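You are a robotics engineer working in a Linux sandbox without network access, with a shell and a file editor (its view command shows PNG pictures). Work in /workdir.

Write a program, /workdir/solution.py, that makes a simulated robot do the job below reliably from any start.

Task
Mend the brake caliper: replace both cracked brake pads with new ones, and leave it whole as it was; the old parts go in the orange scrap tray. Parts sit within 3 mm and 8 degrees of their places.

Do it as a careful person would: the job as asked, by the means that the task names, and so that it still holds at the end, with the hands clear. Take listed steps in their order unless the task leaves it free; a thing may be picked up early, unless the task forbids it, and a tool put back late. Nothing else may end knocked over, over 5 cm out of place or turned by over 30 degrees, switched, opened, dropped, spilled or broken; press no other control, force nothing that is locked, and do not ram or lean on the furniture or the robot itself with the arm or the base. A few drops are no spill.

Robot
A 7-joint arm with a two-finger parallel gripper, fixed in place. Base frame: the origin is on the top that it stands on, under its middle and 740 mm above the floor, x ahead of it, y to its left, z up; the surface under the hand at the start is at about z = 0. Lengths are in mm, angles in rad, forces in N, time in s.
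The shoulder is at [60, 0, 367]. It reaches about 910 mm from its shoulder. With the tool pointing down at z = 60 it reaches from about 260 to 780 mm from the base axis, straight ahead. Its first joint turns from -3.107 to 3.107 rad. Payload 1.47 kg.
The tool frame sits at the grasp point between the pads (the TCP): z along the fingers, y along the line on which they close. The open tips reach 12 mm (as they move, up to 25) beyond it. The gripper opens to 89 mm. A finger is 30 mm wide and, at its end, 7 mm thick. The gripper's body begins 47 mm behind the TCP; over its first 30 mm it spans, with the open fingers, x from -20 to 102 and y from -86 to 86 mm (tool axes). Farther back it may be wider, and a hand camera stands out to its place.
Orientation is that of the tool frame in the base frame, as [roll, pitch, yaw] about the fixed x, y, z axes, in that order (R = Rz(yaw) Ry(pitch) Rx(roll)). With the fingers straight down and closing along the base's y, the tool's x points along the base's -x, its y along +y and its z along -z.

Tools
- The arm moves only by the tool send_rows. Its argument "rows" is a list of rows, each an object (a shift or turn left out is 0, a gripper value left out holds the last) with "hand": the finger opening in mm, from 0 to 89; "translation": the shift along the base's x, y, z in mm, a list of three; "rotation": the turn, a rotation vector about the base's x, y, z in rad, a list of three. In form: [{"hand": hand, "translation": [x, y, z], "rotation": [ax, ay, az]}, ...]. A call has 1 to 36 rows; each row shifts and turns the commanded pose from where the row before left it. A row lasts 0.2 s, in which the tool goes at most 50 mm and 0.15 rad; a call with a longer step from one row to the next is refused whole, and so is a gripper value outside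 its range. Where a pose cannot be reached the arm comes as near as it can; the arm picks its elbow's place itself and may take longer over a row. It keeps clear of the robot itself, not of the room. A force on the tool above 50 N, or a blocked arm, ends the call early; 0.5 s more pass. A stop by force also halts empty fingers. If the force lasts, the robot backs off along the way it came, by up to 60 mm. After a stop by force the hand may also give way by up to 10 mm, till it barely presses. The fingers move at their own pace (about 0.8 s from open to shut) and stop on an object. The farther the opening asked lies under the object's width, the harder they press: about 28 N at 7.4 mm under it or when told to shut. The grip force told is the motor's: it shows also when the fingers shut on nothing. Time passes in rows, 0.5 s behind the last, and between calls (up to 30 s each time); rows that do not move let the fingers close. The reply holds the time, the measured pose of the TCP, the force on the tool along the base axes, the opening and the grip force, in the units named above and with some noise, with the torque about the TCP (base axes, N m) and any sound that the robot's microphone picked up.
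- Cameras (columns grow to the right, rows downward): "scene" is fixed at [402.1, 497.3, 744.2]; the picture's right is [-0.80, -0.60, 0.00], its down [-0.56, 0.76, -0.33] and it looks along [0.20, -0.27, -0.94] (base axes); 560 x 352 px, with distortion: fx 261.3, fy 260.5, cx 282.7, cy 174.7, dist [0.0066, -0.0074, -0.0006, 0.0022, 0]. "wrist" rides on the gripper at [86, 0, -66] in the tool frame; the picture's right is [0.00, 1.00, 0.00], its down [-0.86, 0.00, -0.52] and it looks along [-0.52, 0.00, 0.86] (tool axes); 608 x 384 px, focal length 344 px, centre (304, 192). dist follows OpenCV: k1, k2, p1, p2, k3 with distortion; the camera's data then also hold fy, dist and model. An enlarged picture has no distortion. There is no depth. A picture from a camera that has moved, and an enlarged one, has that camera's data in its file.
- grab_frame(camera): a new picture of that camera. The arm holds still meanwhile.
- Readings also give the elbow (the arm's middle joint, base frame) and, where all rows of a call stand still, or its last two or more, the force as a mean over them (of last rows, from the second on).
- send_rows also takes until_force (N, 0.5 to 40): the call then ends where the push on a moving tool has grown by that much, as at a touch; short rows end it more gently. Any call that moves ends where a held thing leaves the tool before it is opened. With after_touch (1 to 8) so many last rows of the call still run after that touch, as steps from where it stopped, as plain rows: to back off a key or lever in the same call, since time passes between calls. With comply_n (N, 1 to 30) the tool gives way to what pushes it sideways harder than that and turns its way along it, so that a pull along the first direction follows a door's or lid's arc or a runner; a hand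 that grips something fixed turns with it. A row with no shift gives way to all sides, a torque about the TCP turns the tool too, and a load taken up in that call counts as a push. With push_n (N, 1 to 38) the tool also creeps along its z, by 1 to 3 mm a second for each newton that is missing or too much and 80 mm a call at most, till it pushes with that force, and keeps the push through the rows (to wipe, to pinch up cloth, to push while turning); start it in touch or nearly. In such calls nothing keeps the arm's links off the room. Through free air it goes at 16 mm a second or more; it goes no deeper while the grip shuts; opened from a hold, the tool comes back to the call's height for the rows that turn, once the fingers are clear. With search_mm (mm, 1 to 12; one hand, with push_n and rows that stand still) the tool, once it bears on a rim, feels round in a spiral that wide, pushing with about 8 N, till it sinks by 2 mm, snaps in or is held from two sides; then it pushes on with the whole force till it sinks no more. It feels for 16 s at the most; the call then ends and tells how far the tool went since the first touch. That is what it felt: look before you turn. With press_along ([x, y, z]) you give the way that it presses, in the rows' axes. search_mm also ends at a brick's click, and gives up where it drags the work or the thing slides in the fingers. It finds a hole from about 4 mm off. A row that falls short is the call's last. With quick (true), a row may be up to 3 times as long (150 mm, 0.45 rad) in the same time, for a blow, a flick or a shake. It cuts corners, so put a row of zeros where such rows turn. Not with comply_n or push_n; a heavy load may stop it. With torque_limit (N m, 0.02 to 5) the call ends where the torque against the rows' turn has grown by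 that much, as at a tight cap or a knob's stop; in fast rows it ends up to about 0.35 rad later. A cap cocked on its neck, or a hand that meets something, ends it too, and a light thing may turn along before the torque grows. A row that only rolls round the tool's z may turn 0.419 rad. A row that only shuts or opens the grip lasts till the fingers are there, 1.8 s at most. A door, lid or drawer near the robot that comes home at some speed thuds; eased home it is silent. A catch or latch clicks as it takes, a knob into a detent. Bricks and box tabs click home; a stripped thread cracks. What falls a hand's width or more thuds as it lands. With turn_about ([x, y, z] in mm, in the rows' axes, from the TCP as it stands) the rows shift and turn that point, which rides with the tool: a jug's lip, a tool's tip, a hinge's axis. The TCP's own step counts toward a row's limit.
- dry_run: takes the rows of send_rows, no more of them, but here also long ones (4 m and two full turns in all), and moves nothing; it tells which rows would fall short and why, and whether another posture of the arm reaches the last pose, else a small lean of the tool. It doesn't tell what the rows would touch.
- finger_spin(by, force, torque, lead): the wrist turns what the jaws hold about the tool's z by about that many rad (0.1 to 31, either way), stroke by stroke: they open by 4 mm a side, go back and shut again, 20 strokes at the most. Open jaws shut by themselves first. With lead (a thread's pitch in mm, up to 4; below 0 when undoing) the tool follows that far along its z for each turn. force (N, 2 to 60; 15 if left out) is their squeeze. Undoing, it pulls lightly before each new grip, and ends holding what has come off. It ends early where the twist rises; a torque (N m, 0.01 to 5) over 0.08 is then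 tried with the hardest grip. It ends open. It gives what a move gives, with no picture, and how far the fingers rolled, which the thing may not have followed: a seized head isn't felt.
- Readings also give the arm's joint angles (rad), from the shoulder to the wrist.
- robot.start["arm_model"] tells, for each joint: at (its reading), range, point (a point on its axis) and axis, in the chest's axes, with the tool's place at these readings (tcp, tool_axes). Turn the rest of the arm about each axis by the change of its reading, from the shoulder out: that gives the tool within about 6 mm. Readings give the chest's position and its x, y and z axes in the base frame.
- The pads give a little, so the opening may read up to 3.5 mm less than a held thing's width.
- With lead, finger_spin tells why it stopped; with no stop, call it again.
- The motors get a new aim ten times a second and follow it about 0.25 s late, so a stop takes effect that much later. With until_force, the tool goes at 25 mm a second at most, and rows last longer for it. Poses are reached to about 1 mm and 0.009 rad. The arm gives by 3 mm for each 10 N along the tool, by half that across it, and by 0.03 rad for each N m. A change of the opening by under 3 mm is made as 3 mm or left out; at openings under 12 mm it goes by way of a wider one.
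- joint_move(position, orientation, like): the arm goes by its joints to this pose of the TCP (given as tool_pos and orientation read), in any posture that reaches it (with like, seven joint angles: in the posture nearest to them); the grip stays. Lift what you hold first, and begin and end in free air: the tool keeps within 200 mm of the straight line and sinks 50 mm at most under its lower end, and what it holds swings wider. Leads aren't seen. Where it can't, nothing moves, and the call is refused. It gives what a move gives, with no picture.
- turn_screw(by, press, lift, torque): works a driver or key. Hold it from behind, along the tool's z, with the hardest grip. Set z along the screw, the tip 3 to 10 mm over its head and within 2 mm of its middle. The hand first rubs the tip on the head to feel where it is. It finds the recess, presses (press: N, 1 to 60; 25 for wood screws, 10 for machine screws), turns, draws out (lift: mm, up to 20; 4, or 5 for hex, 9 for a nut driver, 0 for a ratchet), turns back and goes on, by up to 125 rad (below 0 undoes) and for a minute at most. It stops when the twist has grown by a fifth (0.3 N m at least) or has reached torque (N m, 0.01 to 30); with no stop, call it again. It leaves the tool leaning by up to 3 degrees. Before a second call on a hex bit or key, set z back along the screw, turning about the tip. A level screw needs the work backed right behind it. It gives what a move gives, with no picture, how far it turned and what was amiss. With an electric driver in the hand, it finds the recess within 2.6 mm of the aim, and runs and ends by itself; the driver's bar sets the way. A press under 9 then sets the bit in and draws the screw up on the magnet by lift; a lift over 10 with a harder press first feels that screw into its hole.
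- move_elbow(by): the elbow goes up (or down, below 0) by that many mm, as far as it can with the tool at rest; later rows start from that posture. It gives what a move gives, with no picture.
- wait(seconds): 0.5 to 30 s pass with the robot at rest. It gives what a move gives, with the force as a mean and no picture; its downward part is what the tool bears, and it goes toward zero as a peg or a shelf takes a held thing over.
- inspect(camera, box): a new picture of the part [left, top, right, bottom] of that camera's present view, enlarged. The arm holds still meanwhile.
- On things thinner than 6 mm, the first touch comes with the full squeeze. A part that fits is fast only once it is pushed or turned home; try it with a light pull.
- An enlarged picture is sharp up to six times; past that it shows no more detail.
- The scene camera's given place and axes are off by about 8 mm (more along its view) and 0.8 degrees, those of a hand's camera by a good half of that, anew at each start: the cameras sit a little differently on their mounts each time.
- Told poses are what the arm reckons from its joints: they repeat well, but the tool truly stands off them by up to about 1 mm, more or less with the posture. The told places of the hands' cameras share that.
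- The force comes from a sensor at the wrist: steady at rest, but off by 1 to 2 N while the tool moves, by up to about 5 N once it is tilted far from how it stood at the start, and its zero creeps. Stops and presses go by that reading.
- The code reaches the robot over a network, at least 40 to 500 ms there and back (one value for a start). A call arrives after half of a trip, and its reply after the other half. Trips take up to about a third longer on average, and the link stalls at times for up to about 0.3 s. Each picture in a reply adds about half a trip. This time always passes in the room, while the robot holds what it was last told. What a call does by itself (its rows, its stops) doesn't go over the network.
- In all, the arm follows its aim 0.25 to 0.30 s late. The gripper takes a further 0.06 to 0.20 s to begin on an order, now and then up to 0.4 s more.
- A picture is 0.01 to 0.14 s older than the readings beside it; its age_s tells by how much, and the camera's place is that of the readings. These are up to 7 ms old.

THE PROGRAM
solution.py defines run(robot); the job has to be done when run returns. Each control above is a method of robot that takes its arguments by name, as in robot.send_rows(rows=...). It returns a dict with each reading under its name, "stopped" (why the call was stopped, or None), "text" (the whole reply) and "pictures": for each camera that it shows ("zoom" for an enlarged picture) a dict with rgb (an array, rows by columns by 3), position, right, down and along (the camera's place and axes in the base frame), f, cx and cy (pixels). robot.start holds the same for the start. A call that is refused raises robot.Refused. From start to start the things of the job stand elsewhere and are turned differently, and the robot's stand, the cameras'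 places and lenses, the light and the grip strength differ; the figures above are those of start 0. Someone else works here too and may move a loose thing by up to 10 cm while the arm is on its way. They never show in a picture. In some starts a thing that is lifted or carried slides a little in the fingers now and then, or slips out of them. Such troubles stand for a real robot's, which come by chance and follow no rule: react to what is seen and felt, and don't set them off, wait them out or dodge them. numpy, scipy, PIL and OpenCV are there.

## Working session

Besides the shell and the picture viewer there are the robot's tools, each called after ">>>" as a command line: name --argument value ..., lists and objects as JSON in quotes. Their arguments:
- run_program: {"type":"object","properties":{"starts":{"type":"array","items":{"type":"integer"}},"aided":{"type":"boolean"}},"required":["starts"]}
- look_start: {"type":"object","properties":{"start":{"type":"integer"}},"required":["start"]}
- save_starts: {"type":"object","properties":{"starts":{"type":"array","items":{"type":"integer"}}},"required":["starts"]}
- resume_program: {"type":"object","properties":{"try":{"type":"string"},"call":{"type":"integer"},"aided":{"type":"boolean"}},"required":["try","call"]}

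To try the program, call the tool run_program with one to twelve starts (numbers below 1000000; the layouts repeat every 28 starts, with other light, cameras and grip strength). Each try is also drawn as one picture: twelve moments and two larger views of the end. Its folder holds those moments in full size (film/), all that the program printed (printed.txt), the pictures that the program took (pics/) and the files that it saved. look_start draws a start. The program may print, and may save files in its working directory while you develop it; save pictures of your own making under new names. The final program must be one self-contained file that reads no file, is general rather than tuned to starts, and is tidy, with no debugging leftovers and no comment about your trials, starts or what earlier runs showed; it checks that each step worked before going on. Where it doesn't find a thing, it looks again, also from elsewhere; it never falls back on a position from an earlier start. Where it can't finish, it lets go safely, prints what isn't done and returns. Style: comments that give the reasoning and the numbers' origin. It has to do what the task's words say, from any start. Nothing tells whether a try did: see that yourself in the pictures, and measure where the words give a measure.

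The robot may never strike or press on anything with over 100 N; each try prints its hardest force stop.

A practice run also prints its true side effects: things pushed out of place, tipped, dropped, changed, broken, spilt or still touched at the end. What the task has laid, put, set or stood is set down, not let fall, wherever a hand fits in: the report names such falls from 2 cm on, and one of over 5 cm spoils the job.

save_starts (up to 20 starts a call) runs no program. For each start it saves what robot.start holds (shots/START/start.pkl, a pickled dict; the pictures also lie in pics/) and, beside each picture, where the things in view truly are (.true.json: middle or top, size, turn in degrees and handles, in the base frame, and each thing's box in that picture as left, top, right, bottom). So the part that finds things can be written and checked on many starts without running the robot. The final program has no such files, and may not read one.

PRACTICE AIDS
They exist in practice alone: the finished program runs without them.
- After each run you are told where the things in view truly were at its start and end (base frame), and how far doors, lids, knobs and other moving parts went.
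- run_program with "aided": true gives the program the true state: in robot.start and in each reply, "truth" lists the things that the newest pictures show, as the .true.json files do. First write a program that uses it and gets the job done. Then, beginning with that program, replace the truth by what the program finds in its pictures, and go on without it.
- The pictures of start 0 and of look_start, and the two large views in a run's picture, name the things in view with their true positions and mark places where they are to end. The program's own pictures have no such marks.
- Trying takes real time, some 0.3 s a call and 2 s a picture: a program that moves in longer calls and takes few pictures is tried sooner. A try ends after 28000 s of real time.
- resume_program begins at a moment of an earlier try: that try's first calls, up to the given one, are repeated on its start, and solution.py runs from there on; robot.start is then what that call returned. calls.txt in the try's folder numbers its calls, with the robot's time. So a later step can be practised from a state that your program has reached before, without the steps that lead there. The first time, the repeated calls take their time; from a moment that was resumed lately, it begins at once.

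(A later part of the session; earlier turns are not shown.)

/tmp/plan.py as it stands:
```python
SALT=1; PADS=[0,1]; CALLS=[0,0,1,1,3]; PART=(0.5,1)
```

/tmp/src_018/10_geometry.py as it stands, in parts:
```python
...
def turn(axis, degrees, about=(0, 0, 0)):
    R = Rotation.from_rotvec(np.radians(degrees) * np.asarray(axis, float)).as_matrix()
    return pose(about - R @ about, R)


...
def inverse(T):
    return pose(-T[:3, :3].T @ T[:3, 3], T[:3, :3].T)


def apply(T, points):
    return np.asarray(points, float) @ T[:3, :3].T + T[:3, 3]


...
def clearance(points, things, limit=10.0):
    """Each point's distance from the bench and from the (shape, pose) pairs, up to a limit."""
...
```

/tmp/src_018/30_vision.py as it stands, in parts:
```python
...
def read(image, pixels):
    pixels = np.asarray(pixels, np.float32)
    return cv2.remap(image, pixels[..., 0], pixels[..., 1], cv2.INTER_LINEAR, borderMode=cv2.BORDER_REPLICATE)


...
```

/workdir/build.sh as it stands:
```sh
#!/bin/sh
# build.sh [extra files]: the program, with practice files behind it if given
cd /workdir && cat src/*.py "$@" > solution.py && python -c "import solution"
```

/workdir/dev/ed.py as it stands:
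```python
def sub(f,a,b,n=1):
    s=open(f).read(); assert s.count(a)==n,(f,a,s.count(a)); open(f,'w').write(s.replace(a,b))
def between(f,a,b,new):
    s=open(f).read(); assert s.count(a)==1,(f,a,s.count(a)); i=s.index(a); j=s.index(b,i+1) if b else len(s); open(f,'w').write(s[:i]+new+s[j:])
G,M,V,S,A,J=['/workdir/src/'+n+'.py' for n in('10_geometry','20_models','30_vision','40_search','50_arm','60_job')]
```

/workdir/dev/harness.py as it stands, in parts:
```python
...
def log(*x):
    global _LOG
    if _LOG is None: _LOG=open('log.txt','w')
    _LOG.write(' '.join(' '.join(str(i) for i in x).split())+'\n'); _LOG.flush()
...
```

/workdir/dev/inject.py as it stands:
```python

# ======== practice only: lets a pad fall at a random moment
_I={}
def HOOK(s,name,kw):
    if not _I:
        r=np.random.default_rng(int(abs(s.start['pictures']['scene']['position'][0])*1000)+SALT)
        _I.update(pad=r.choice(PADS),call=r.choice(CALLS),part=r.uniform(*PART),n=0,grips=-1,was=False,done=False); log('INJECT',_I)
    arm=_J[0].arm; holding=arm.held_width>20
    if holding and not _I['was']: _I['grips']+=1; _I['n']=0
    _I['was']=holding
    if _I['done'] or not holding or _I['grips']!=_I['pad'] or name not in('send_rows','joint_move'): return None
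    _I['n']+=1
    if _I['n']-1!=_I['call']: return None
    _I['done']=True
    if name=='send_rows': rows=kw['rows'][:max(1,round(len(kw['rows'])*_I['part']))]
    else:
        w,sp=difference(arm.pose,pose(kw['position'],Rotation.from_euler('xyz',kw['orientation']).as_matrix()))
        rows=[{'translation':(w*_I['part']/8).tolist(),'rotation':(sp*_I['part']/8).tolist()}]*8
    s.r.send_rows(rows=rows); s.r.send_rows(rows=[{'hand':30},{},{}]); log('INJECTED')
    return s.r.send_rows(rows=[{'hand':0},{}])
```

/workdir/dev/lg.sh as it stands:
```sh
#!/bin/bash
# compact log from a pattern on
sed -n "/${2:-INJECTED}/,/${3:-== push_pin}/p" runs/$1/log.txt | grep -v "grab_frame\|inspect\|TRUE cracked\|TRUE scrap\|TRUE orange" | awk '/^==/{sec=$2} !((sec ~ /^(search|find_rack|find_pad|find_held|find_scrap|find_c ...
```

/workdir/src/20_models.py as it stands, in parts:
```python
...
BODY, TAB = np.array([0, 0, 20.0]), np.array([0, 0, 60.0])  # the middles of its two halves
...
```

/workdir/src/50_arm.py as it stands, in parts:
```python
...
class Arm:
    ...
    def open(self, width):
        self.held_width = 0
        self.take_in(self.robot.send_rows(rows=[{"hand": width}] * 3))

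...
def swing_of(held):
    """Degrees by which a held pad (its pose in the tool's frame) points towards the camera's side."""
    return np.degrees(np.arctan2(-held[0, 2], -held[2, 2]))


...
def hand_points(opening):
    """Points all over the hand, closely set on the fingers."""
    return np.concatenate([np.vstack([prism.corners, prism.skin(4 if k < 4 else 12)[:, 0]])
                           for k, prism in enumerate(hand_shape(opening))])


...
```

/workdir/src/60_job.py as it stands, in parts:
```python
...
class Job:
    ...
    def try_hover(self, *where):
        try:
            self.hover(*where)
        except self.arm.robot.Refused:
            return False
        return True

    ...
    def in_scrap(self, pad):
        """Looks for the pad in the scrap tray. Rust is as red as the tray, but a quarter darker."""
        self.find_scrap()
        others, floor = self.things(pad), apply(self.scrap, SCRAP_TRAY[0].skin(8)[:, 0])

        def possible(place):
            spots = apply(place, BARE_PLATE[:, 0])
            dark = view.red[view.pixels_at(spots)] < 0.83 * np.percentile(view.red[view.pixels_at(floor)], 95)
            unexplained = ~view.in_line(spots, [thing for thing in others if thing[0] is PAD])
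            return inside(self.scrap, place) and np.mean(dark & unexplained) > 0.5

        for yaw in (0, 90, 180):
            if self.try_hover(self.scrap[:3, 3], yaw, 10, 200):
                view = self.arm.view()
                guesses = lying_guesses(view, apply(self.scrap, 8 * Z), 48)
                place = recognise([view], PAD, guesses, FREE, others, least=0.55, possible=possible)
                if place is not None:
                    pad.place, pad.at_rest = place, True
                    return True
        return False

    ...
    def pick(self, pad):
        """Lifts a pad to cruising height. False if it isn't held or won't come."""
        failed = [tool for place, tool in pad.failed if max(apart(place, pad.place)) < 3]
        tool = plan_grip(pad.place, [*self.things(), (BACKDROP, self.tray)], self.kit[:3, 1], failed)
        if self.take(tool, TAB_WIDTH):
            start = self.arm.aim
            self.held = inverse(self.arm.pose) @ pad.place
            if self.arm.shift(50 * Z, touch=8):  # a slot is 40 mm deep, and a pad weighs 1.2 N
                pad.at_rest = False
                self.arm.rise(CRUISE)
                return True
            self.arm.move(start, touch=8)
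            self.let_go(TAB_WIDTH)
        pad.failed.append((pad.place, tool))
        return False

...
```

>>> run_program --starts '[70,72]' --aided true

```text
start 70: the program ran to its end; ended at 442 s after 262 calls; force stops 0; side effects: none; picture: runs/024_start70/film.png
truly, at the start (base frame, mm): new brake pad middle [235.0, 151.0, 52.0], turned 0.0 degrees; new brake pad middle [235.0, 209.0, 52.0], turned 180.0 degrees; pad pin middle [420.0, 172.0, 90.0], turned 0.0 degrees; cracked brake pad middle [420.0, 173.0, 78.0], turned 0.0 degrees; cracked brake pad middle [420.0, 187.0, 78.0], turned 180.0 degrees; scrap top [605.0, 180.0, 8.0], turned 0.0 degrees; brake caliper middle [420.0, 180.0, 51.0], turned 0.0 degrees; grey job tray middle [420.0, 180.0, 6.0], turned 0.0 degrees; orange scrap tray middle [605.0, 180.0, 17.0], turned 0.0 degrees; leaflet middle [369.0, 407.0, 133.0], turned -6.0 degrees; pad rack middle [235.0, 180.0, 16.0], turned 0.0 degrees
truly, at the end (base frame, mm): new brake pad middle [414.0, 172.0, 78.0], turned -1.0 degrees; new brake pad middle [415.0, 187.0, 78.0], turned 179.0 degrees; pad pin middle [415.0, 172.0, 90.0], turned -1.0 degrees; cracked brake pad middle [606.0, 203.0, 13.0], turned 0.0 degrees; cracked brake pad middle [601.0, 157.0, 17.0], turned -180.0 degrees; scrap top [605.0, 180.0, 8.0], turned 0.0 degrees; brake caliper middle [415.0, 180.0, 51.0], turned -1.0 degrees; leaflet middle [369.0, 407.0, 133.0], turned -6.0 degrees; grey job tray middle [420.0, 180.0, 6.0], turned 0.0 degrees; pad rack middle [235.0, 162.0, 16.0], turned -1.0 degrees; orange scrap tray middle [605.0, 180.0, 17.0], turned 0.0 degrees
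Done: both pads are replaced, the pin is home and the cracked pads are in the scrap tray.

start 72: the program ran to its end; ended at 434 s after 289 calls; force stops 0; side effects: none; picture: runs/024_start72/film.png
truly, at the start (base frame, mm): new brake pad middle [235.0, 201.0, 52.0], turned 0.0 degrees; new brake pad middle [235.0, 259.0, 52.0], turned 180.0 degrees; pad pin middle [420.0, 222.0, 90.0], turned 0.0 degrees; cracked brake pad middle [420.0, 223.0, 78.0], turned 0.0 degrees; cracked brake pad middle [420.0, 237.0, 78.0], turned 180.0 degrees; scrap top [605.0, 230.0, 8.0], turned 0.0 degrees; leaflet middle [375.0, 447.0, 133.0], turned 2.0 degrees; yellow cloth middle [8.0, 316.0, 23.0], its own corners [[-89.0, 282.0, 1.0], [9.0, 366.0, 1.0], [121.0, 286.0, 1.0], [87.0, 313.0, 19.0]], 18% lying open; pad rack middle [235.0, 230.0, 16.0], turned 0.0 degrees; brake caliper middle [420.0, 230.0, 51.0], turned 0.0 degrees; grey job tray middle [420.0, 230.0, 6.0], turned 0.0 degrees
truly, at the end (base frame, mm): new brake pad middle [416.0, 222.0, 78.0], turned -1.0 degrees; new brake pad middle [416.0, 237.0, 78.0], turned 179.0 degrees; pad pin middle [415.0, 221.0, 90.0], turned -1.0 degrees; cracked brake pad middle [606.0, 250.0, 13.0], turned 0.0 degrees; cracked brake pad middle [607.0, 204.0, 17.0], turned -179.0 degrees; scrap top [605.0, 230.0, 8.0], turned 0.0 degrees; brake caliper middle [416.0, 229.0, 51.0], turned -1.0 degrees; leaflet middle [375.0, 447.0, 133.0], turned 2.0 degrees; grey job tray middle [420.0, 230.0, 6.0], turned 0.0 degrees; pad rack middle [235.0, 209.0, 16.0], turned -1.0 degrees; orange scrap tray middle [605.0, 230.0, 17.0], turned 0.0 degrees
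Done: both pads are replaced, the pin is home and the cracked pads are in the scrap tray.
```

```bash
cd /workdir && python3 dev/sum.py 024 -v; grep -h "touch=39" runs/024*/log.txt | cut -c1-130; ./build.sh dev/harness.py dev/inject.py /tmp/plan.py
```

```text
024_start70 Done 442  kit:81 meas:84,68,83,75 cali:88,88,88,86,86,90,91,85,86,86,88,87 pin:69,71,80,81 pad:86,91,78,70,91,92,88,90 held:83,--,--,--,--,--,--,--,86,87 scra:97,97,84,98,77,98,59,96 in:89,85 rack:--,89,--,--,68,92
024_start72 Done 434 {'slip': 1, 'search': 1, 'pick': 1, 'push': 1} kit:83 meas:85,70,79,82 cali:88,89,88,88,86,91,91,89,88,88,88,89 pin:71,82,78,82 pad:88,95,79,--,73,96,97,91,91 held:83,--,82,88,85 scra:97,98,97,98,98,98,75,96 in:87,77 rack:58,89,--,--,46,--,63,79,52,93 sear:84
95 send_ t160 [ 64. -31.3 72.1 0.8 -0.7 -90.8] F [11.8 -2.9 -2.2] op 36.8 touch=39
141 send_ t266 [-159.7 37.5 40.8 -0. -0. -0.3] F [-0.5 1.8 0.9] op 37.5 touch=39
95 send_ t150 [ 65. -31.5 71.1 0.7 -0.8 -91. ] F [15.7 -1.3 -5.4] op 36.8 touch=39
138 send_ t227 [-159.8 38.1 41.4 0. 0.1 -0. ] F [0.1 2.7 0.4] op 37.6 touch=39
```

```bash
cd /workdir && cat > /tmp/e.py <<'E'
exec(open('dev/ed.py').read())
sub(J,'''            self.held = inverse(self.arm.pose) @ pad.place
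''','''            self.held = inverse(self.arm.pose) @ pad.place
            self.held[1, 3] -= apply(self.held, TAB)[1]  # the fingers have centred the tab
''')
E
python3 /tmp/e.py && ./build.sh dev/harness.py dev/inject.py /tmp/plan.py; grep -B6 -m1 "== after_slip" runs/024_start72/log.txt | cut -c1-130
```

```text
144 send_ t236 [-185.2 -32.1 117.8 -2. 0.1 0.2] F [ 0.2 0.4 -0.1] op 37.6 touch=5
145 send_ t238 [-185.5 -32.7 82.5 -1.9 0. 0.1] F [ 0.1 0.3 -0. ] op 37.6 touch=5
146 send_ t240 [-185.7 -32.7 82.4 -2. -0. 0.2] F [0.1 0.5 0.1] op 25.9
147 send_ t244 [-185.1 -32.4 132.8 -1.9 0. 0.2] F [ 0.3 0.3 -0.2] op 0.0 touch=8 stopped in row 13: the held thing
TRUE new brake pad [-186.6 -47.8 52. ] -1.0 2
TRUE new brake pad [-185.3 9.2 52. ] 180.0 3
== after_slip
```

>>> run_program --starts '[73,74,75,76,77,78]' --aided true

```text
start 73: the program ran to its end; ended at 380 s after 270 calls; force stops 0; side effects: none; picture: runs/025_start73/film.png
truly, at the start (base frame, mm): new brake pad middle [185.0, 201.0, 52.0], turned 0.0 degrees; new brake pad middle [185.0, 259.0, 52.0], turned 180.0 degrees; pad pin middle [370.0, 222.0, 90.0], turned 0.0 degrees; cracked brake pad middle [370.0, 223.0, 78.0], turned 0.0 degrees; cracked brake pad middle [370.0, 237.0, 78.0], turned 180.0 degrees; scrap top [555.0, 230.0, 8.0], turned 0.0 degrees; brake caliper middle [370.0, 230.0, 51.0], turned 0.0 degrees; leaflet middle [463.0, 510.0, 133.0], turned -1.0 degrees; grey job tray middle [370.0, 230.0, 6.0], turned 0.0 degrees; pad rack middle [185.0, 230.0, 16.0], turned 0.0 degrees; orange scrap tray middle [555.0, 230.0, 17.0], turned 0.0 degrees
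truly, at the end (base frame, mm): new brake pad middle [370.0, 223.0, 78.0], turned 0.0 degrees; new brake pad middle [371.0, 237.0, 78.0], turned -180.0 degrees; pad pin middle [370.0, 222.0, 90.0], turned 0.0 degrees; cracked brake pad middle [553.0, 252.0, 13.0], turned 0.0 degrees; cracked brake pad middle [553.0, 204.0, 17.0], turned -180.0 degrees; scrap top [555.0, 230.0, 8.0], turned 0.0 degrees; brake caliper middle [370.0, 230.0, 51.0], turned 0.0 degrees; grey job tray middle [370.0, 230.0, 6.0], turned 0.0 degrees; leaflet middle [463.0, 510.0, 133.0], turned -1.0 degrees; pad rack middle [185.0, 229.0, 16.0], turned 0.0 degrees; orange scrap tray middle [555.0, 230.0, 17.0], turned 0.0 degrees
Done: both pads are replaced, the pin is home and the cracked pads are in the scrap tray.

start 74: the program ran to its end; ended at 430 s after 256 calls; force stops 0; side effects: none; picture: runs/025_start74/film.png
truly, at the start (base frame, mm): new brake pad middle [235.0, 201.0, 52.0], turned 0.0 degrees; new brake pad middle [235.0, 259.0, 52.0], turned 180.0 degrees; pad pin middle [420.0, 222.0, 90.0], turned 0.0 degrees; cracked brake pad middle [420.0, 223.0, 78.0], turned 0.0 degrees; cracked brake pad middle [420.0, 237.0, 78.0], turned 180.0 degrees; scrap top [605.0, 230.0, 8.0], turned 0.0 degrees; yellow cloth middle [8.0, 316.0, 23.0], its own corners [[-89.0, 282.0, 1.0], [9.0, 366.0, 1.0], [121.0, 286.0, 1.0], [87.0, 313.0, 19.0]], 18% lying open; pad rack middle [235.0, 230.0, 16.0], turned 0.0 degrees; brake caliper middle [420.0, 230.0, 51.0], turned 0.0 degrees; grey job tray middle [420.0, 230.0, 6.0], turned 0.0 degrees; pinion nut middle [-180.0, 330.0, 14.0], turned 0.0 degrees; leaflet middle [528.0, 481.0, 133.0], turned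 -6.0 degrees
truly, at the end (base frame, mm): new brake pad middle [420.0, 223.0, 78.0], turned 0.0 degrees; new brake pad middle [420.0, 238.0, 78.0], turned -180.0 degrees; pad pin middle [420.0, 222.0, 90.0], turned 0.0 degrees; cracked brake pad middle [606.0, 251.0, 13.0], turned -1.0 degrees; cracked brake pad middle [606.0, 207.0, 17.0], turned -179.0 degrees; scrap top [605.0, 230.0, 8.0], turned 0.0 degrees; brake caliper middle [420.0, 230.0, 51.0], turned 0.0 degrees; grey job tray middle [420.0, 230.0, 6.0], turned 0.0 degrees; leaflet middle [528.0, 481.0, 133.0], turned -6.0 degrees; pad rack middle [235.0, 230.0, 16.0], turned 0.0 degrees; orange scrap tray middle [605.0, 230.0, 17.0], turned 0.0 degrees
Done: both pads are replaced, the pin is home and the cracked pads are in the scrap tray.

start 75: the program ran to its end; ended at 471 s after 269 calls; force stops 0; side effects: none; picture: runs/025_start75/film.png
truly, at the start (base frame, mm): new brake pad middle [235.0, 201.0, 52.0], turned 0.0 degrees; new brake pad middle [235.0, 259.0, 52.0], turned 180.0 degrees; pad pin middle [420.0, 222.0, 90.0], turned 0.0 degrees; cracked brake pad middle [420.0, 223.0, 78.0], turned 0.0 degrees; cracked brake pad middle [420.0, 237.0, 78.0], turned 180.0 degrees; scrap top [605.0, 230.0, 8.0], turned 0.0 degrees; pad rack middle [235.0, 230.0, 16.0], turned 0.0 degrees; brake caliper middle [420.0, 230.0, 51.0], turned 0.0 degrees; grey job tray middle [420.0, 230.0, 6.0], turned 0.0 degrees; yellow cloth middle [8.0, 316.0, 23.0], its own corners [[-89.0, 282.0, 1.0], [9.0, 366.0, 1.0], [121.0, 286.0, 1.0], [87.0, 313.0, 19.0]], 18% lying open; leaflet middle [535.0, 518.0, 133.0], turned -17.0 degrees; orange scrap tray middle [605.0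, 230.0, 17.0], turned 0.0 degrees
truly, at the end (base frame, mm): new brake pad middle [420.0, 223.0, 78.0], turned 0.0 degrees; new brake pad middle [420.0, 237.0, 78.0], turned -180.0 degrees; pad pin middle [420.0, 222.0, 90.0], turned 0.0 degrees; cracked brake pad middle [606.0, 251.0, 13.0], turned 0.0 degrees; cracked brake pad middle [606.0, 202.0, 17.0], turned -180.0 degrees; scrap top [605.0, 230.0, 8.0], turned 0.0 degrees; brake caliper middle [420.0, 230.0, 51.0], turned 0.0 degrees; grey job tray middle [420.0, 230.0, 6.0], turned 0.0 degrees; pad rack middle [235.0, 230.0, 16.0], turned 0.0 degrees; orange scrap tray middle [605.0, 230.0, 17.0], turned 0.0 degrees; leaflet middle [535.0, 518.0, 133.0], turned -17.0 degrees
Done: both pads are replaced, the pin is home and the cracked pads are in the scrap tray.

start 76: the program ran to its end; ended at 373 s after 270 calls; force stops 0; side effects: none; picture: runs/025_start76/film.png
truly, at the start (base frame, mm): new brake pad middle [235.0, 151.0, 52.0], turned 0.0 degrees; new brake pad middle [235.0, 209.0, 52.0], turned 180.0 degrees; pad pin middle [420.0, 172.0, 90.0], turned 0.0 degrees; cracked brake pad middle [420.0, 173.0, 78.0], turned 0.0 degrees; cracked brake pad middle [420.0, 187.0, 78.0], turned 180.0 degrees; scrap top [605.0, 180.0, 8.0], turned 0.0 degrees; leaflet middle [448.0, 450.0, 133.0], turned -4.0 degrees; pad rack middle [235.0, 180.0, 16.0], turned 0.0 degrees; brake caliper middle [420.0, 180.0, 51.0], turned 0.0 degrees; yellow cloth middle [8.0, 266.0, 23.0], its own corners [[-89.0, 232.0, 1.0], [9.0, 316.0, 1.0], [121.0, 236.0, 1.0], [87.0, 263.0, 19.0]], 18% lying open; grey job tray middle [420.0, 180.0, 6.0], turned 0.0 degrees
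truly, at the end (base frame, mm): new brake pad middle [421.0, 173.0, 78.0], turned 0.0 degrees; new brake pad middle [421.0, 187.0, 78.0], turned -180.0 degrees; pad pin middle [420.0, 172.0, 90.0], turned 0.0 degrees; cracked brake pad middle [607.0, 200.0, 13.0], turned 0.0 degrees; cracked brake pad middle [608.0, 154.0, 17.0], turned -180.0 degrees; scrap top [605.0, 180.0, 8.0], turned 0.0 degrees; brake caliper middle [420.0, 180.0, 51.0], turned 0.0 degrees; grey job tray middle [420.0, 180.0, 6.0], turned 0.0 degrees; leaflet middle [448.0, 450.0, 133.0], turned -4.0 degrees; pad rack middle [235.0, 181.0, 16.0], turned 0.0 degrees; orange scrap tray middle [605.0, 180.0, 17.0], turned 0.0 degrees
Done: both pads are replaced, the pin is home and the cracked pads are in the scrap tray.

start 77: the program ran to its end; ended at 377 s after 256 calls; force stops 0; side effects: none; picture: runs/025_start77/film.png
truly, at the start (base frame, mm): new brake pad middle [235.0, 201.0, 52.0], turned 0.0 degrees; new brake pad middle [235.0, 259.0, 52.0], turned 180.0 degrees; pad pin middle [420.0, 222.0, 90.0], turned 0.0 degrees; cracked brake pad middle [420.0, 223.0, 78.0], turned 0.0 degrees; cracked brake pad middle [420.0, 237.0, 78.0], turned 180.0 degrees; scrap top [605.0, 230.0, 8.0], turned 0.0 degrees; pad rack middle [235.0, 230.0, 16.0], turned 0.0 degrees; yellow cloth middle [8.0, 316.0, 23.0], its own corners [[-89.0, 282.0, 1.0], [9.0, 366.0, 1.0], [121.0, 286.0, 1.0], [87.0, 313.0, 19.0]], 18% lying open; leaflet middle [415.0, 455.0, 133.0], turned -7.0 degrees; brake caliper middle [420.0, 230.0, 51.0], turned 0.0 degrees; grey job tray middle [420.0, 230.0, 6.0], turned 0.0 degrees
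truly, at the end (base frame, mm): new brake pad middle [420.0, 223.0, 78.0], turned 0.0 degrees; new brake pad middle [420.0, 237.0, 78.0], turned -180.0 degrees; pad pin middle [420.0, 222.0, 90.0], turned 0.0 degrees; cracked brake pad middle [606.0, 251.0, 13.0], turned -1.0 degrees; cracked brake pad middle [607.0, 206.0, 17.0], turned -180.0 degrees; scrap top [605.0, 230.0, 8.0], turned 0.0 degrees; brake caliper middle [420.0, 230.0, 51.0], turned 0.0 degrees; leaflet middle [415.0, 455.0, 133.0], turned -7.0 degrees; grey job tray middle [420.0, 230.0, 6.0], turned 0.0 degrees; pad rack middle [235.0, 230.0, 16.0], turned 0.0 degrees; orange scrap tray middle [605.0, 230.0, 17.0], turned 0.0 degrees
Done: both pads are replaced, the pin is home and the cracked pads are in the scrap tray.

start 78: the program ran to its end; ended at 400 s after 269 calls; force stops 0; side effects: none; picture: runs/025_start78/film.png
truly, at the start (base frame, mm): new brake pad middle [235.0, 151.0, 52.0], turned 0.0 degrees; new brake pad middle [235.0, 209.0, 52.0], turned 180.0 degrees; pad pin middle [420.0, 172.0, 90.0], turned 0.0 degrees; cracked brake pad middle [420.0, 173.0, 78.0], turned 0.0 degrees; cracked brake pad middle [420.0, 187.0, 78.0], turned 180.0 degrees; scrap top [605.0, 180.0, 8.0], turned 0.0 degrees; leaflet middle [343.0, 394.0, 133.0], turned 1.0 degrees; brake caliper middle [420.0, 180.0, 51.0], turned 0.0 degrees; pad rack middle [235.0, 180.0, 16.0], turned 0.0 degrees; grey job tray middle [420.0, 180.0, 6.0], turned 0.0 degrees; orange scrap tray middle [605.0, 180.0, 17.0], turned 0.0 degrees
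truly, at the end (base frame, mm): new brake pad middle [420.0, 173.0, 78.0], turned 0.0 degrees; new brake pad middle [420.0, 187.0, 78.0], turned 180.0 degrees; pad pin middle [420.0, 172.0, 90.0], turned 0.0 degrees; cracked brake pad middle [607.0, 203.0, 13.0], turned -1.0 degrees; cracked brake pad middle [607.0, 152.0, 17.0], turned -179.0 degrees; scrap top [605.0, 180.0, 8.0], turned 0.0 degrees; brake caliper middle [420.0, 180.0, 51.0], turned 0.0 degrees; leaflet middle [343.0, 394.0, 133.0], turned 1.0 degrees; grey job tray middle [420.0, 180.0, 6.0], turned 0.0 degrees; pad rack middle [235.0, 180.0, 16.0], turned 0.0 degrees; orange scrap tray middle [605.0, 180.0, 17.0], turned 0.0 degrees
Done: both pads are replaced, the pin is home and the cracked pads are in the scrap tray.
```

```bash
cd /workdir && python3 dev/sum.py 025; grep -h "^INJECT " runs/025*/log.txt | cut -c1-75
```

```text
025_start73 Done 380 {'slip': 1, 'search': 1, 'pick': 1, 'push': 1, 'scrap': 1} kit74 meas59 cali82 pin62 pad-- scra97 in-- sear80 held79 rack--
025_start74 Done 430 {'slip': 1, 'pick': 1, 'push': 1, 'scrap': 1} kit79 meas74 cali85 pin69 pad69 scra96 in-- held78 rack46
025_start75 Done 470 {'slip': 1, 'search': 1, 'pick': 1, 'push': 1, 'scrap': 1} kit82 meas73 cali85 pin73 pad-- scra95 in-- sear87 held80 rack51
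025_start76 Done 373 {'slip': 1, 'search': 1, 'pick': 1, 'push': 1, 'scrap': 1} kit80 meas65 cali82 pin69 pad-- scra97 in-- sear84 held72 rack--
025_start77 Done 377 {'slip': 1, 'pick': 1, 'push': 1, 'scrap': 1} kit76 meas62 cali79 pin73 pad63 scra55 in-- held75 rack--
025_start78 Done 400 {'slip': 1, 'search': 1, 'pick': 1, 'push': 1, 'scrap': 1} kit75 meas69 cali83 pin70 pad-- held76 scra91 in-- sear74 rack--
INJECT {'pad': np.int64(0), 'call': np.int64(1), 'part': 0.5729719621532134
INJECT {'pad': np.int64(0), 'call': np.int64(0), 'part': 0.9029801323436745
INJECT {'pad': np.int64(0), 'call': np.int64(1), 'part': 0.8433513047085757
INJECT {'pad': np.int64(0), 'call': np.int64(1), 'part': 0.9163969459011717
INJECT {'pad': np.int64(0), 'call': np.int64(0), 'part': 0.7466829010736418
INJECT {'pad': np.int64(1), 'call': np.int64(1), 'part': 0.7624717551906812
```

```bash
cd /workdir && cat > /tmp/plan.py <<'E'
SALT=2; PADS=[2,3]; CALLS=[1]; PART=(0.2,0.7)
_pg=plan_grip
def plan_grip(place,things,*a):
    t=_pg(place,things,*a)
    if swing_of(inverse(t)@place)<-65 and 'f' not in _I and clearance(apply(t@turn(Z,180),hand_points(38)),things,3).min()>.5:
        _I['f']=1; log('FLIPPED'); return t@turn(Z,180)
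    return t
E
./build.sh dev/harness.py dev/inject.py /tmp/plan.py
```

```text
(no output)
```

>>> run_program --starts '[79,80,81,82,83]' --aided true

```text
start 79: the program ran to its end; ended at 514 s after 283 calls; force stops 0; side effects: none; picture: runs/026_start79/film.png
truly, at the start (base frame, mm): new brake pad middle [238.0, 47.0, 52.0], turned -45.0 degrees; new brake pad middle [278.0, 88.0, 52.0], turned 135.0 degrees; pad pin middle [383.0, -69.0, 90.0], turned -45.0 degrees; cracked brake pad middle [384.0, -69.0, 78.0], turned -45.0 degrees; cracked brake pad middle [394.0, -58.0, 78.0], turned 135.0 degrees; scrap top [520.0, -194.0, 8.0], turned -45.0 degrees; pad rack middle [258.0, 67.0, 16.0], turned -45.0 degrees; brake caliper middle [389.0, -63.0, 51.0], turned -45.0 degrees; grey job tray middle [389.0, -63.0, 6.0], turned -45.0 degrees; leaflet middle [681.0, 54.0, 133.0], turned -29.0 degrees; yellow cloth middle [158.0, 288.0, 23.0], its own corners [[66.0, 333.0, 1.0], [195.0, 323.0, 1.0], [218.0, 188.0, 1.0], [212.0, 231.0, 19.0]], 18% lying open
truly, at the end (base frame, mm): new brake pad middle [384.0, -68.0, 78.0], turned -45.0 degrees; new brake pad middle [394.0, -58.0, 78.0], turned 135.0 degrees; pad pin middle [383.0, -69.0, 90.0], turned -45.0 degrees; cracked brake pad middle [537.0, -180.0, 13.0], turned -44.0 degrees; cracked brake pad middle [504.0, -211.0, 17.0], turned 135.0 degrees; scrap top [520.0, -194.0, 8.0], turned -45.0 degrees; brake caliper middle [389.0, -63.0, 51.0], turned -45.0 degrees; grey job tray middle [389.0, -63.0, 6.0], turned -45.0 degrees; pad rack middle [258.0, 67.0, 16.0], turned -45.0 degrees; orange scrap tray middle [520.0, -194.0, 17.0], turned -45.0 degrees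; leaflet middle [681.0, 54.0, 133.0], turned -29.0 degrees
Done: both pads are replaced, the pin is home and the cracked pads are in the scrap tray.

start 80: the program ran to its end; ended at 447 s after 277 calls; force stops 0; side effects: none; picture: runs/026_start80/film.png
truly, at the start (base frame, mm): new brake pad middle [235.0, 201.0, 52.0], turned 0.0 degrees; new brake pad middle [235.0, 259.0, 52.0], turned 180.0 degrees; pad pin middle [420.0, 222.0, 90.0], turned 0.0 degrees; cracked brake pad middle [420.0, 223.0, 78.0], turned 0.0 degrees; cracked brake pad middle [420.0, 237.0, 78.0], turned 180.0 degrees; scrap top [605.0, 230.0, 8.0], turned 0.0 degrees; leaflet middle [351.0, 454.0, 133.0], turned -5.0 degrees; brake caliper middle [420.0, 230.0, 51.0], turned 0.0 degrees; pad rack middle [235.0, 230.0, 16.0], turned 0.0 degrees; grey job tray middle [420.0, 230.0, 6.0], turned 0.0 degrees; orange scrap tray middle [605.0, 230.0, 17.0], turned 0.0 degrees
truly, at the end (base frame, mm): new brake pad middle [420.0, 223.0, 78.0], turned 0.0 degrees; new brake pad middle [420.0, 237.0, 78.0], turned -180.0 degrees; pad pin middle [420.0, 222.0, 90.0], turned 0.0 degrees; cracked brake pad middle [606.0, 253.0, 13.0], turned 1.0 degrees; cracked brake pad middle [606.0, 216.0, 17.0], turned -180.0 degrees; scrap top [605.0, 230.0, 8.0], turned 0.0 degrees; brake caliper middle [420.0, 230.0, 51.0], turned 0.0 degrees; leaflet middle [351.0, 454.0, 133.0], turned -5.0 degrees; grey job tray middle [420.0, 230.0, 6.0], turned 0.0 degrees; pad rack middle [235.0, 229.0, 16.0], turned 0.0 degrees; orange scrap tray middle [605.0, 230.0, 17.0], turned 0.0 degrees
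Done: both pads are replaced, the pin is home and the cracked pads are in the scrap tray.

start 81: the program ran to its end; ended at 459 s after 277 calls; force stops 0; side effects: none; picture: runs/026_start81/film.png
truly, at the start (base frame, mm): new brake pad middle [235.0, 201.0, 52.0], turned 0.0 degrees; new brake pad middle [235.0, 259.0, 52.0], turned 180.0 degrees; pad pin middle [420.0, 222.0, 90.0], turned 0.0 degrees; cracked brake pad middle [420.0, 223.0, 78.0], turned 0.0 degrees; cracked brake pad middle [420.0, 237.0, 78.0], turned 180.0 degrees; scrap top [605.0, 230.0, 8.0], turned 0.0 degrees; yellow cloth middle [8.0, 316.0, 23.0], its own corners [[-89.0, 282.0, 1.0], [9.0, 366.0, 1.0], [121.0, 286.0, 1.0], [87.0, 313.0, 19.0]], 18% lying open; leaflet middle [483.0, 520.0, 133.0], turned -3.0 degrees; pad rack middle [235.0, 230.0, 16.0], turned 0.0 degrees
truly, at the end (base frame, mm): new brake pad middle [420.0, 223.0, 78.0], turned 0.0 degrees; new brake pad middle [420.0, 238.0, 78.0], turned -180.0 degrees; pad pin middle [420.0, 222.0, 90.0], turned 0.0 degrees; cracked brake pad middle [604.0, 251.0, 13.0], turned -1.0 degrees; cracked brake pad middle [606.0, 206.0, 17.0], turned -180.0 degrees; scrap top [605.0, 230.0, 8.0], turned 0.0 degrees; brake caliper middle [420.0, 230.0, 51.0], turned 0.0 degrees; grey job tray middle [420.0, 230.0, 6.0], turned 0.0 degrees; leaflet middle [483.0, 520.0, 133.0], turned -3.0 degrees; pad rack middle [235.0, 231.0, 16.0], turned 0.0 degrees; orange scrap tray middle [605.0, 230.0, 17.0], turned 0.0 degrees
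Done: both pads are replaced, the pin is home and the cracked pads are in the scrap tray.

start 82: the program ran to its end; ended at 386 s after 277 calls; force stops 0; side effects: none; picture: runs/026_start82/film.png
truly, at the start (base frame, mm): new brake pad middle [235.0, 201.0, 52.0], turned 0.0 degrees; new brake pad middle [235.0, 259.0, 52.0], turned 180.0 degrees; pad pin middle [420.0, 222.0, 90.0], turned 0.0 degrees; cracked brake pad middle [420.0, 223.0, 78.0], turned 0.0 degrees; cracked brake pad middle [420.0, 237.0, 78.0], turned 180.0 degrees; scrap top [605.0, 230.0, 8.0], turned 0.0 degrees; leaflet middle [402.0, 449.0, 133.0], turned 3.0 degrees; brake caliper middle [420.0, 230.0, 51.0], turned 0.0 degrees; pad rack middle [235.0, 230.0, 16.0], turned 0.0 degrees; grey job tray middle [420.0, 230.0, 6.0], turned 0.0 degrees; yellow cloth middle [8.0, 316.0, 23.0], its own corners [[-89.0, 282.0, 1.0], [9.0, 366.0, 1.0], [121.0, 286.0, 1.0], [87.0, 313.0, 19.0]], 18% lying open
truly, at the end (base frame, mm): new brake pad middle [420.0, 223.0, 78.0], turned 0.0 degrees; new brake pad middle [420.0, 237.0, 78.0], turned -180.0 degrees; pad pin middle [420.0, 222.0, 90.0], turned 0.0 degrees; cracked brake pad middle [605.0, 252.0, 13.0], turned 0.0 degrees; cracked brake pad middle [606.0, 203.0, 17.0], turned -179.0 degrees; scrap top [605.0, 230.0, 8.0], turned 0.0 degrees; brake caliper middle [420.0, 230.0, 51.0], turned 0.0 degrees; leaflet middle [402.0, 449.0, 133.0], turned 3.0 degrees; grey job tray middle [420.0, 230.0, 6.0], turned 0.0 degrees; pad rack middle [235.0, 230.0, 16.0], turned 0.0 degrees; orange scrap tray middle [605.0, 230.0, 17.0], turned 0.0 degrees
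Done: both pads are replaced, the pin is home and the cracked pads are in the scrap tray.

start 83: the program ran to its end; ended at 469 s after 280 calls; force stops 0; side effects: none; picture: runs/026_start83/film.png
truly, at the start (base frame, mm): new brake pad middle [235.0, 201.0, 52.0], turned 0.0 degrees; new brake pad middle [235.0, 259.0, 52.0], turned 180.0 degrees; pad pin middle [420.0, 222.0, 90.0], turned 0.0 degrees; cracked brake pad middle [420.0, 223.0, 78.0], turned 0.0 degrees; cracked brake pad middle [420.0, 237.0, 78.0], turned 180.0 degrees; scrap top [605.0, 230.0, 8.0], turned 0.0 degrees; pad rack middle [235.0, 230.0, 16.0], turned 0.0 degrees; brake caliper middle [420.0, 230.0, 51.0], turned 0.0 degrees; leaflet middle [416.0, 493.0, 133.0], turned 10.0 degrees; grey job tray middle [420.0, 230.0, 6.0], turned 0.0 degrees; yellow cloth middle [8.0, 316.0, 23.0], its own corners [[-89.0, 282.0, 1.0], [9.0, 366.0, 1.0], [121.0, 286.0, 1.0], [87.0, 313.0, 19.0]], 18% lying open
truly, at the end (base frame, mm): new brake pad middle [420.0, 223.0, 78.0], turned 0.0 degrees; new brake pad middle [420.0, 237.0, 78.0], turned -180.0 degrees; pad pin middle [420.0, 222.0, 90.0], turned 0.0 degrees; cracked brake pad middle [606.0, 255.0, 13.0], turned 0.0 degrees; cracked brake pad middle [607.0, 218.0, 17.0], turned 180.0 degrees; scrap top [605.0, 230.0, 8.0], turned 0.0 degrees; brake caliper middle [420.0, 230.0, 51.0], turned 0.0 degrees; grey job tray middle [420.0, 230.0, 6.0], turned 0.0 degrees; leaflet middle [416.0, 493.0, 133.0], turned 10.0 degrees; pad rack middle [235.0, 230.0, 16.0], turned 0.0 degrees; orange scrap tray middle [605.0, 230.0, 17.0], turned 0.0 degrees
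Done: both pads are replaced, the pin is home and the cracked pads are in the scrap tray.
```

```bash
cd /workdir && python3 dev/sum.py 026; grep -c FLIPPED runs/026*/log.txt
```

```text
026_start79 Done 514 {'slip': 1, 'search': 1, 'straighten': 1, 'pick': 1, 'held': 1, 'push': 1} kit78 meas72 cali83 pin71 pad-- held-- scra97 in63 rack-- sear77
026_start80 Done 447 {'slip': 1, 'search': 1, 'straighten': 1, 'pick': 1, 'held': 1, 'push': 1} kit78 meas64 cali86 pin67 pad-- held82 scra64 in78 rack-- sear82
026_start81 Done 459 {'slip': 1, 'search': 1, 'straighten': 1, 'pick': 1, 'held': 1, 'push': 1} kit77 meas64 cali85 pin72 pad-- held81 scra84 in78 rack46 sear81
026_start82 Done 386 {'slip': 1, 'search': 1, 'straighten': 1, 'pick': 1, 'held': 1, 'push': 1} kit81 meas71 cali85 pin68 pad-- held79 scra95 in82 rack-- sear80
026_start83 Done 468 {'slip': 1, 'search': 1, 'straighten': 1, 'pick': 1, 'held': 1, 'push': 1} kit73 meas59 cali79 pin71 pad-- held75 scra74(c60) in59 rack-- sear79
runs/026_start79/log.txt:0
runs/026_start80/log.txt:0
runs/026_start81/log.txt:0
runs/026_start82/log.txt:0
runs/026_start83/log.txt:0
```

```bash
cd /workdir && cat > /tmp/e.py <<'E'
exec(open('dev/ed.py').read())
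sub(J,'''        for yaw in (0, 90, 180):
            if self.try_hover(self.scrap''','''        for yaw in (0, 45, 90, 180, 270):
            if self.try_hover(self.scrap''')
E
python3 /tmp/e.py; sed -i "s/<-65/<-45/; s/_I\['f'\]=1;/_I['f']=1; globals()['MOST_SWING']=40;/" /tmp/plan.py; ./build.sh dev/harness.py dev/inject.py /tmp/plan.py; grep -h plan_grip runs/026*/log.txt | grep -v ", 0)" | cut -c1-110
```

```text
> plan_grip ('[-185.4 13.5 71.4 -14.9 0. 0.1]', 'tip in pad', '[-0. 3.5 48.5]', -50) 0.5s
> plan_grip ('[-184.8 14.7 75. -3.6 0.1 -0. ]', 'tip in pad', '[-0. 3.9 55.4]', -60) 0.3s
> plan_grip ('[-185.7 16. 74.6 -4.3 0. 0. ]', 'tip in pad', '[ 0. 3.9 55.4]', -60) 0.3s
> plan_grip ('[-185.9 16.3 74.5 -4.6 -0.2 -0. ]', 'tip in pad', '[-0. 3.9 55.4]', -60) 0.4s
> plan_grip ('[-185. 15. 75.1 -3.7 0.5 0.4]', 'tip in pad', '[-0. 3.9 55.4]', -60) 0.3s
```

>>> run_program --starts '[79,82]' --aided true

```text
start 79: the program ran to its end; ended at 673 s after 369 calls; force stops 0; side effects: none; picture: runs/027_start79/film.png
truly, at the start (base frame, mm): new brake pad middle [238.0, 47.0, 52.0], turned -45.0 degrees; new brake pad middle [278.0, 88.0, 52.0], turned 135.0 degrees; pad pin middle [383.0, -69.0, 90.0], turned -45.0 degrees; cracked brake pad middle [384.0, -69.0, 78.0], turned -45.0 degrees; cracked brake pad middle [394.0, -58.0, 78.0], turned 135.0 degrees; scrap top [520.0, -194.0, 8.0], turned -45.0 degrees; pad rack middle [258.0, 67.0, 16.0], turned -45.0 degrees; brake caliper middle [389.0, -63.0, 51.0], turned -45.0 degrees; grey job tray middle [389.0, -63.0, 6.0], turned -45.0 degrees; leaflet middle [681.0, 54.0, 133.0], turned -29.0 degrees; yellow cloth middle [158.0, 288.0, 23.0], its own corners [[66.0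, 333.0, 1.0], [195.0, 323.0, 1.0], [218.0, 188.0, 1.0], [212.0, 231.0, 19.0]], 18% lying open
truly, at the end (base frame, mm): new brake pad middle [384.0, -68.0, 78.0], turned -45.0 degrees; new brake pad middle [394.0, -58.0, 78.0], turned 135.0 degrees; pad pin middle [383.0, -69.0, 90.0], turned -45.0 degrees; cracked brake pad middle [537.0, -178.0, 13.0], turned -45.0 degrees; cracked brake pad middle [503.0, -214.0, 17.0], turned 136.0 degrees; scrap top [520.0, -194.0, 8.0], turned -45.0 degrees; brake caliper middle [389.0, -63.0, 51.0], turned -45.0 degrees; grey job tray middle [389.0, -63.0, 6.0], turned -45.0 degrees; pad rack middle [257.0, 67.0, 16.0], turned -45.0 degrees; orange scrap tray middle [520.0, -194.0, 17.0], turned -45.0 degrees; leaflet middle [681.0, 54.0, 133.0], turned -29.0 degrees
Done: both pads are replaced, the pin is home and the cracked pads are in the scrap tray.

start 82: the program ran to its end; ended at 482 s after 322 calls; force stops 0; side effects: none; picture: runs/027_start82/film.png
truly, at the start (base frame, mm): new brake pad middle [235.0, 201.0, 52.0], turned 0.0 degrees; new brake pad middle [235.0, 259.0, 52.0], turned 180.0 degrees; pad pin middle [420.0, 222.0, 90.0], turned 0.0 degrees; cracked brake pad middle [420.0, 223.0, 78.0], turned 0.0 degrees; cracked brake pad middle [420.0, 237.0, 78.0], turned 180.0 degrees; scrap top [605.0, 230.0, 8.0], turned 0.0 degrees; leaflet middle [402.0, 449.0, 133.0], turned 3.0 degrees; brake caliper middle [420.0, 230.0, 51.0], turned 0.0 degrees; pad rack middle [235.0, 230.0, 16.0], turned 0.0 degrees; grey job tray middle [420.0, 230.0, 6.0], turned 0.0 degrees; yellow cloth middle [8.0, 316.0, 23.0], its own corners [[-89.0, 282.0, 1.0], [9.0, 366.0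, 1.0], [121.0, 286.0, 1.0], [87.0, 313.0, 19.0]], 18% lying open
truly, at the end (base frame, mm): new brake pad middle [420.0, 223.0, 78.0], turned 0.0 degrees; new brake pad middle [420.0, 237.0, 78.0], turned -180.0 degrees; pad pin middle [420.0, 222.0, 90.0], turned 0.0 degrees; cracked brake pad middle [605.0, 251.0, 13.0], turned 0.0 degrees; cracked brake pad middle [607.0, 202.0, 17.0], turned -180.0 degrees; scrap top [605.0, 230.0, 8.0], turned 0.0 degrees; brake caliper middle [420.0, 230.0, 51.0], turned 0.0 degrees; leaflet middle [402.0, 449.0, 133.0], turned 3.0 degrees; grey job tray middle [420.0, 230.0, 6.0], turned 0.0 degrees; pad rack middle [235.0, 230.0, 16.0], turned 0.0 degrees; orange scrap tray middle [605.0, 230.0, 17.0], turned 0.0 degrees
Done: both pads are replaced, the pin is home and the cracked pads are in the scrap tray.
```

```bash
cd /workdir && python3 dev/sum.py 027; grep -c FLIPPED runs/027*/log.txt; grep -h "plan_grip\|== lay_down" runs/027*/log.txt | grep -v ", 0)" | cut -c1-110
```

```text
027_start79 Done 673 {'slip': 1, 'search': 2, 'straighten': 1, 'pick': 2, 'held': 5, 'push': 2} kit78 meas71 cali82 pin69 pad-- held-- scra82 in75 rack-- sear80
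027_start82 Done 482 {'slip': 1, 'search': 2, 'straighten': 1, 'pick': 2, 'held': 2, 'push': 2} kit81 meas70 cali85 pin69 pad-- held-- scra96 in83 rack47 sear78
runs/027_start79/log.txt:1
runs/027_start82/log.txt:1
== lay_down
== lay_down
> plan_grip ('[-184.6 13. 71. -14.5 0.2 -0. ]', 'tip in pad', '[ 0. 3.5 48.5]', -50) 0.4s
== lay_down
> plan_grip ('[ 181.6 -127.4 26.3 -0.4 0.2 -90. ]', 'tip in pad', '[ 0. 7.1 60. ]', -90) 0.2s
== lay_down
== lay_down
> plan_grip ('[-185.7 16.2 74.7 -4.1 -0.2 -0.2]', 'tip in pad', '[-0. 3.9 55.4]', -60) 0.4s
== lay_down
> plan_grip ('[ 181.2 -127.7 25.9 -0.5 0. -89.8]', 'tip in pad', '[-0. 7.1 60. ]', -90) 0.2s
```

```bash
cd /workdir && dev/lg.sh 027_start79 "== straighten" | grep -v "TRUE\|CALIPER\|== find_cal\|== find_held\|joint" | cut -c1-105 | tail -n +9 | head -42
```

```text
227  [60.9 -11.1 125.3 -0.2 -0.3 -90.2] F [5 -2.1 -4.] op 26.0 T10
228  [75.1 -10.3 125.7 -0.1 0.1 -89.9] F [0.2 0.1 -1.2] op 26.0 T10
229  [74.3 -9.8 233.6 -0.1 0.1 -90.] F [0.4 0.3 -1.4] op 26.0
> PAD None 0.1s
> PAD None 10.1s
> PAD None 0.1s
> PAD [-0.4 0 170 17.7 -3.5 -19.8] [-3.9 -8.9 209.] e0.61 c0.68 10.2s
held [0.3 12.7 38.9] swing 18.0
== lower_into_slot
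243  [0.6 10.2 187.3 -17.8 0.5 0.3] F [0.6 0.1 -1.2] op 26.0
244  [0.8 10 160.2 -17.8 0.5 0.3] F [0.3 0.3 0.1] op 26.0 T5 stopped in row 9: the force on the
245  [0.6 10 210 -17.8 0.5 0.3] F [0.7 0.4 -1.] op 26.0 T15
> PAD None 0.1s
> PAD [1 -0.8 169.8 17.7 2.6 19.5] [3.9 -9.7 208.8] e0.68 c0.89 7.8s
held [0.1 13.1 38.8] swing 18.1
== lower_into_slot
257  [0.6 11.4 187.6 -18.1 0.7 0.5] F [0.9 0.4 -1.3] op 26.0
258  [1.1 11.5 160.6 -18 0.7 0.5] F [0.4 0.8 0.1] op 26.0 T5 stopped in row 9: the force on the
259  [0.3 11.1 209.8 -18 0.7 0.5] F [0.6 0.2 -1.1] op 26.0 T15
> PAD None 0.1s
> PAD [2.8 -4.6 168.2 11 1 19.4] [3.8 -9.2 208.1] e0.75 c0.88 8.7s
held [-0.1 13.2 40.1] swing 11.6
== lower_into_slot
271  [0 6.8 189.2 -11.2 0.7 0.7] F [0.8 0.4 -1.3] op 26.0
272  [0.1 6.9 162.9 -11.5 0.7 0.6] F [0.6 0.9 0.5] op 26.0 T5 stopped in row 9: the force on the
273  [0.1 7.2 212.5 -11.5 0.7 0.6] F [0.8 0.4 -1.3] op 26.0 T15
> PAD [2.1 -4.9 168.5 10.9 1.4 19.] [3.3 -9.4 208.3] e0.79 c0.89 0.1s
held [-0.2 13 40.2] swing 11.1
== lower_into_slot
285  [-0.3 10 189.5 -10.9 0.4 1.] F [1 0.1 -1.1] op 26.0
286  [0.3 9 103.5 -10.8 0.4 1.] F [0.6 -0.1 0.6] op 26.0 T5 stopped in row 24: the force on th
287  [0.3 9 103.5 -10.8 0.4 1.] F [0.9 0.1 0.2] op 37.6
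288  [-0.8 9.5 143 -11.1 0.5 1.1] F [0.8 0.2 0.1] op 37.6
== find_pad
> PAD [0 -10.6 38 -1.3 0 -0.] [0 -6.7 77.9] e0.66 c0.83 0.1s
== fit_pad
== find_rack
> RACK [-185.6 5.6 0 0 0 -0.] e0.46 c1.00 0.4s
> RACK [-185.7 -0.3 0 0 0 -0.1] e0.91 c1.00 0.7s
== find_pad
> PAD [-185.6 32.4 12 0 -1.7 179.7] [-185.6 28.6 51.9] e0.76 c0.92 0.0s
== pick
```

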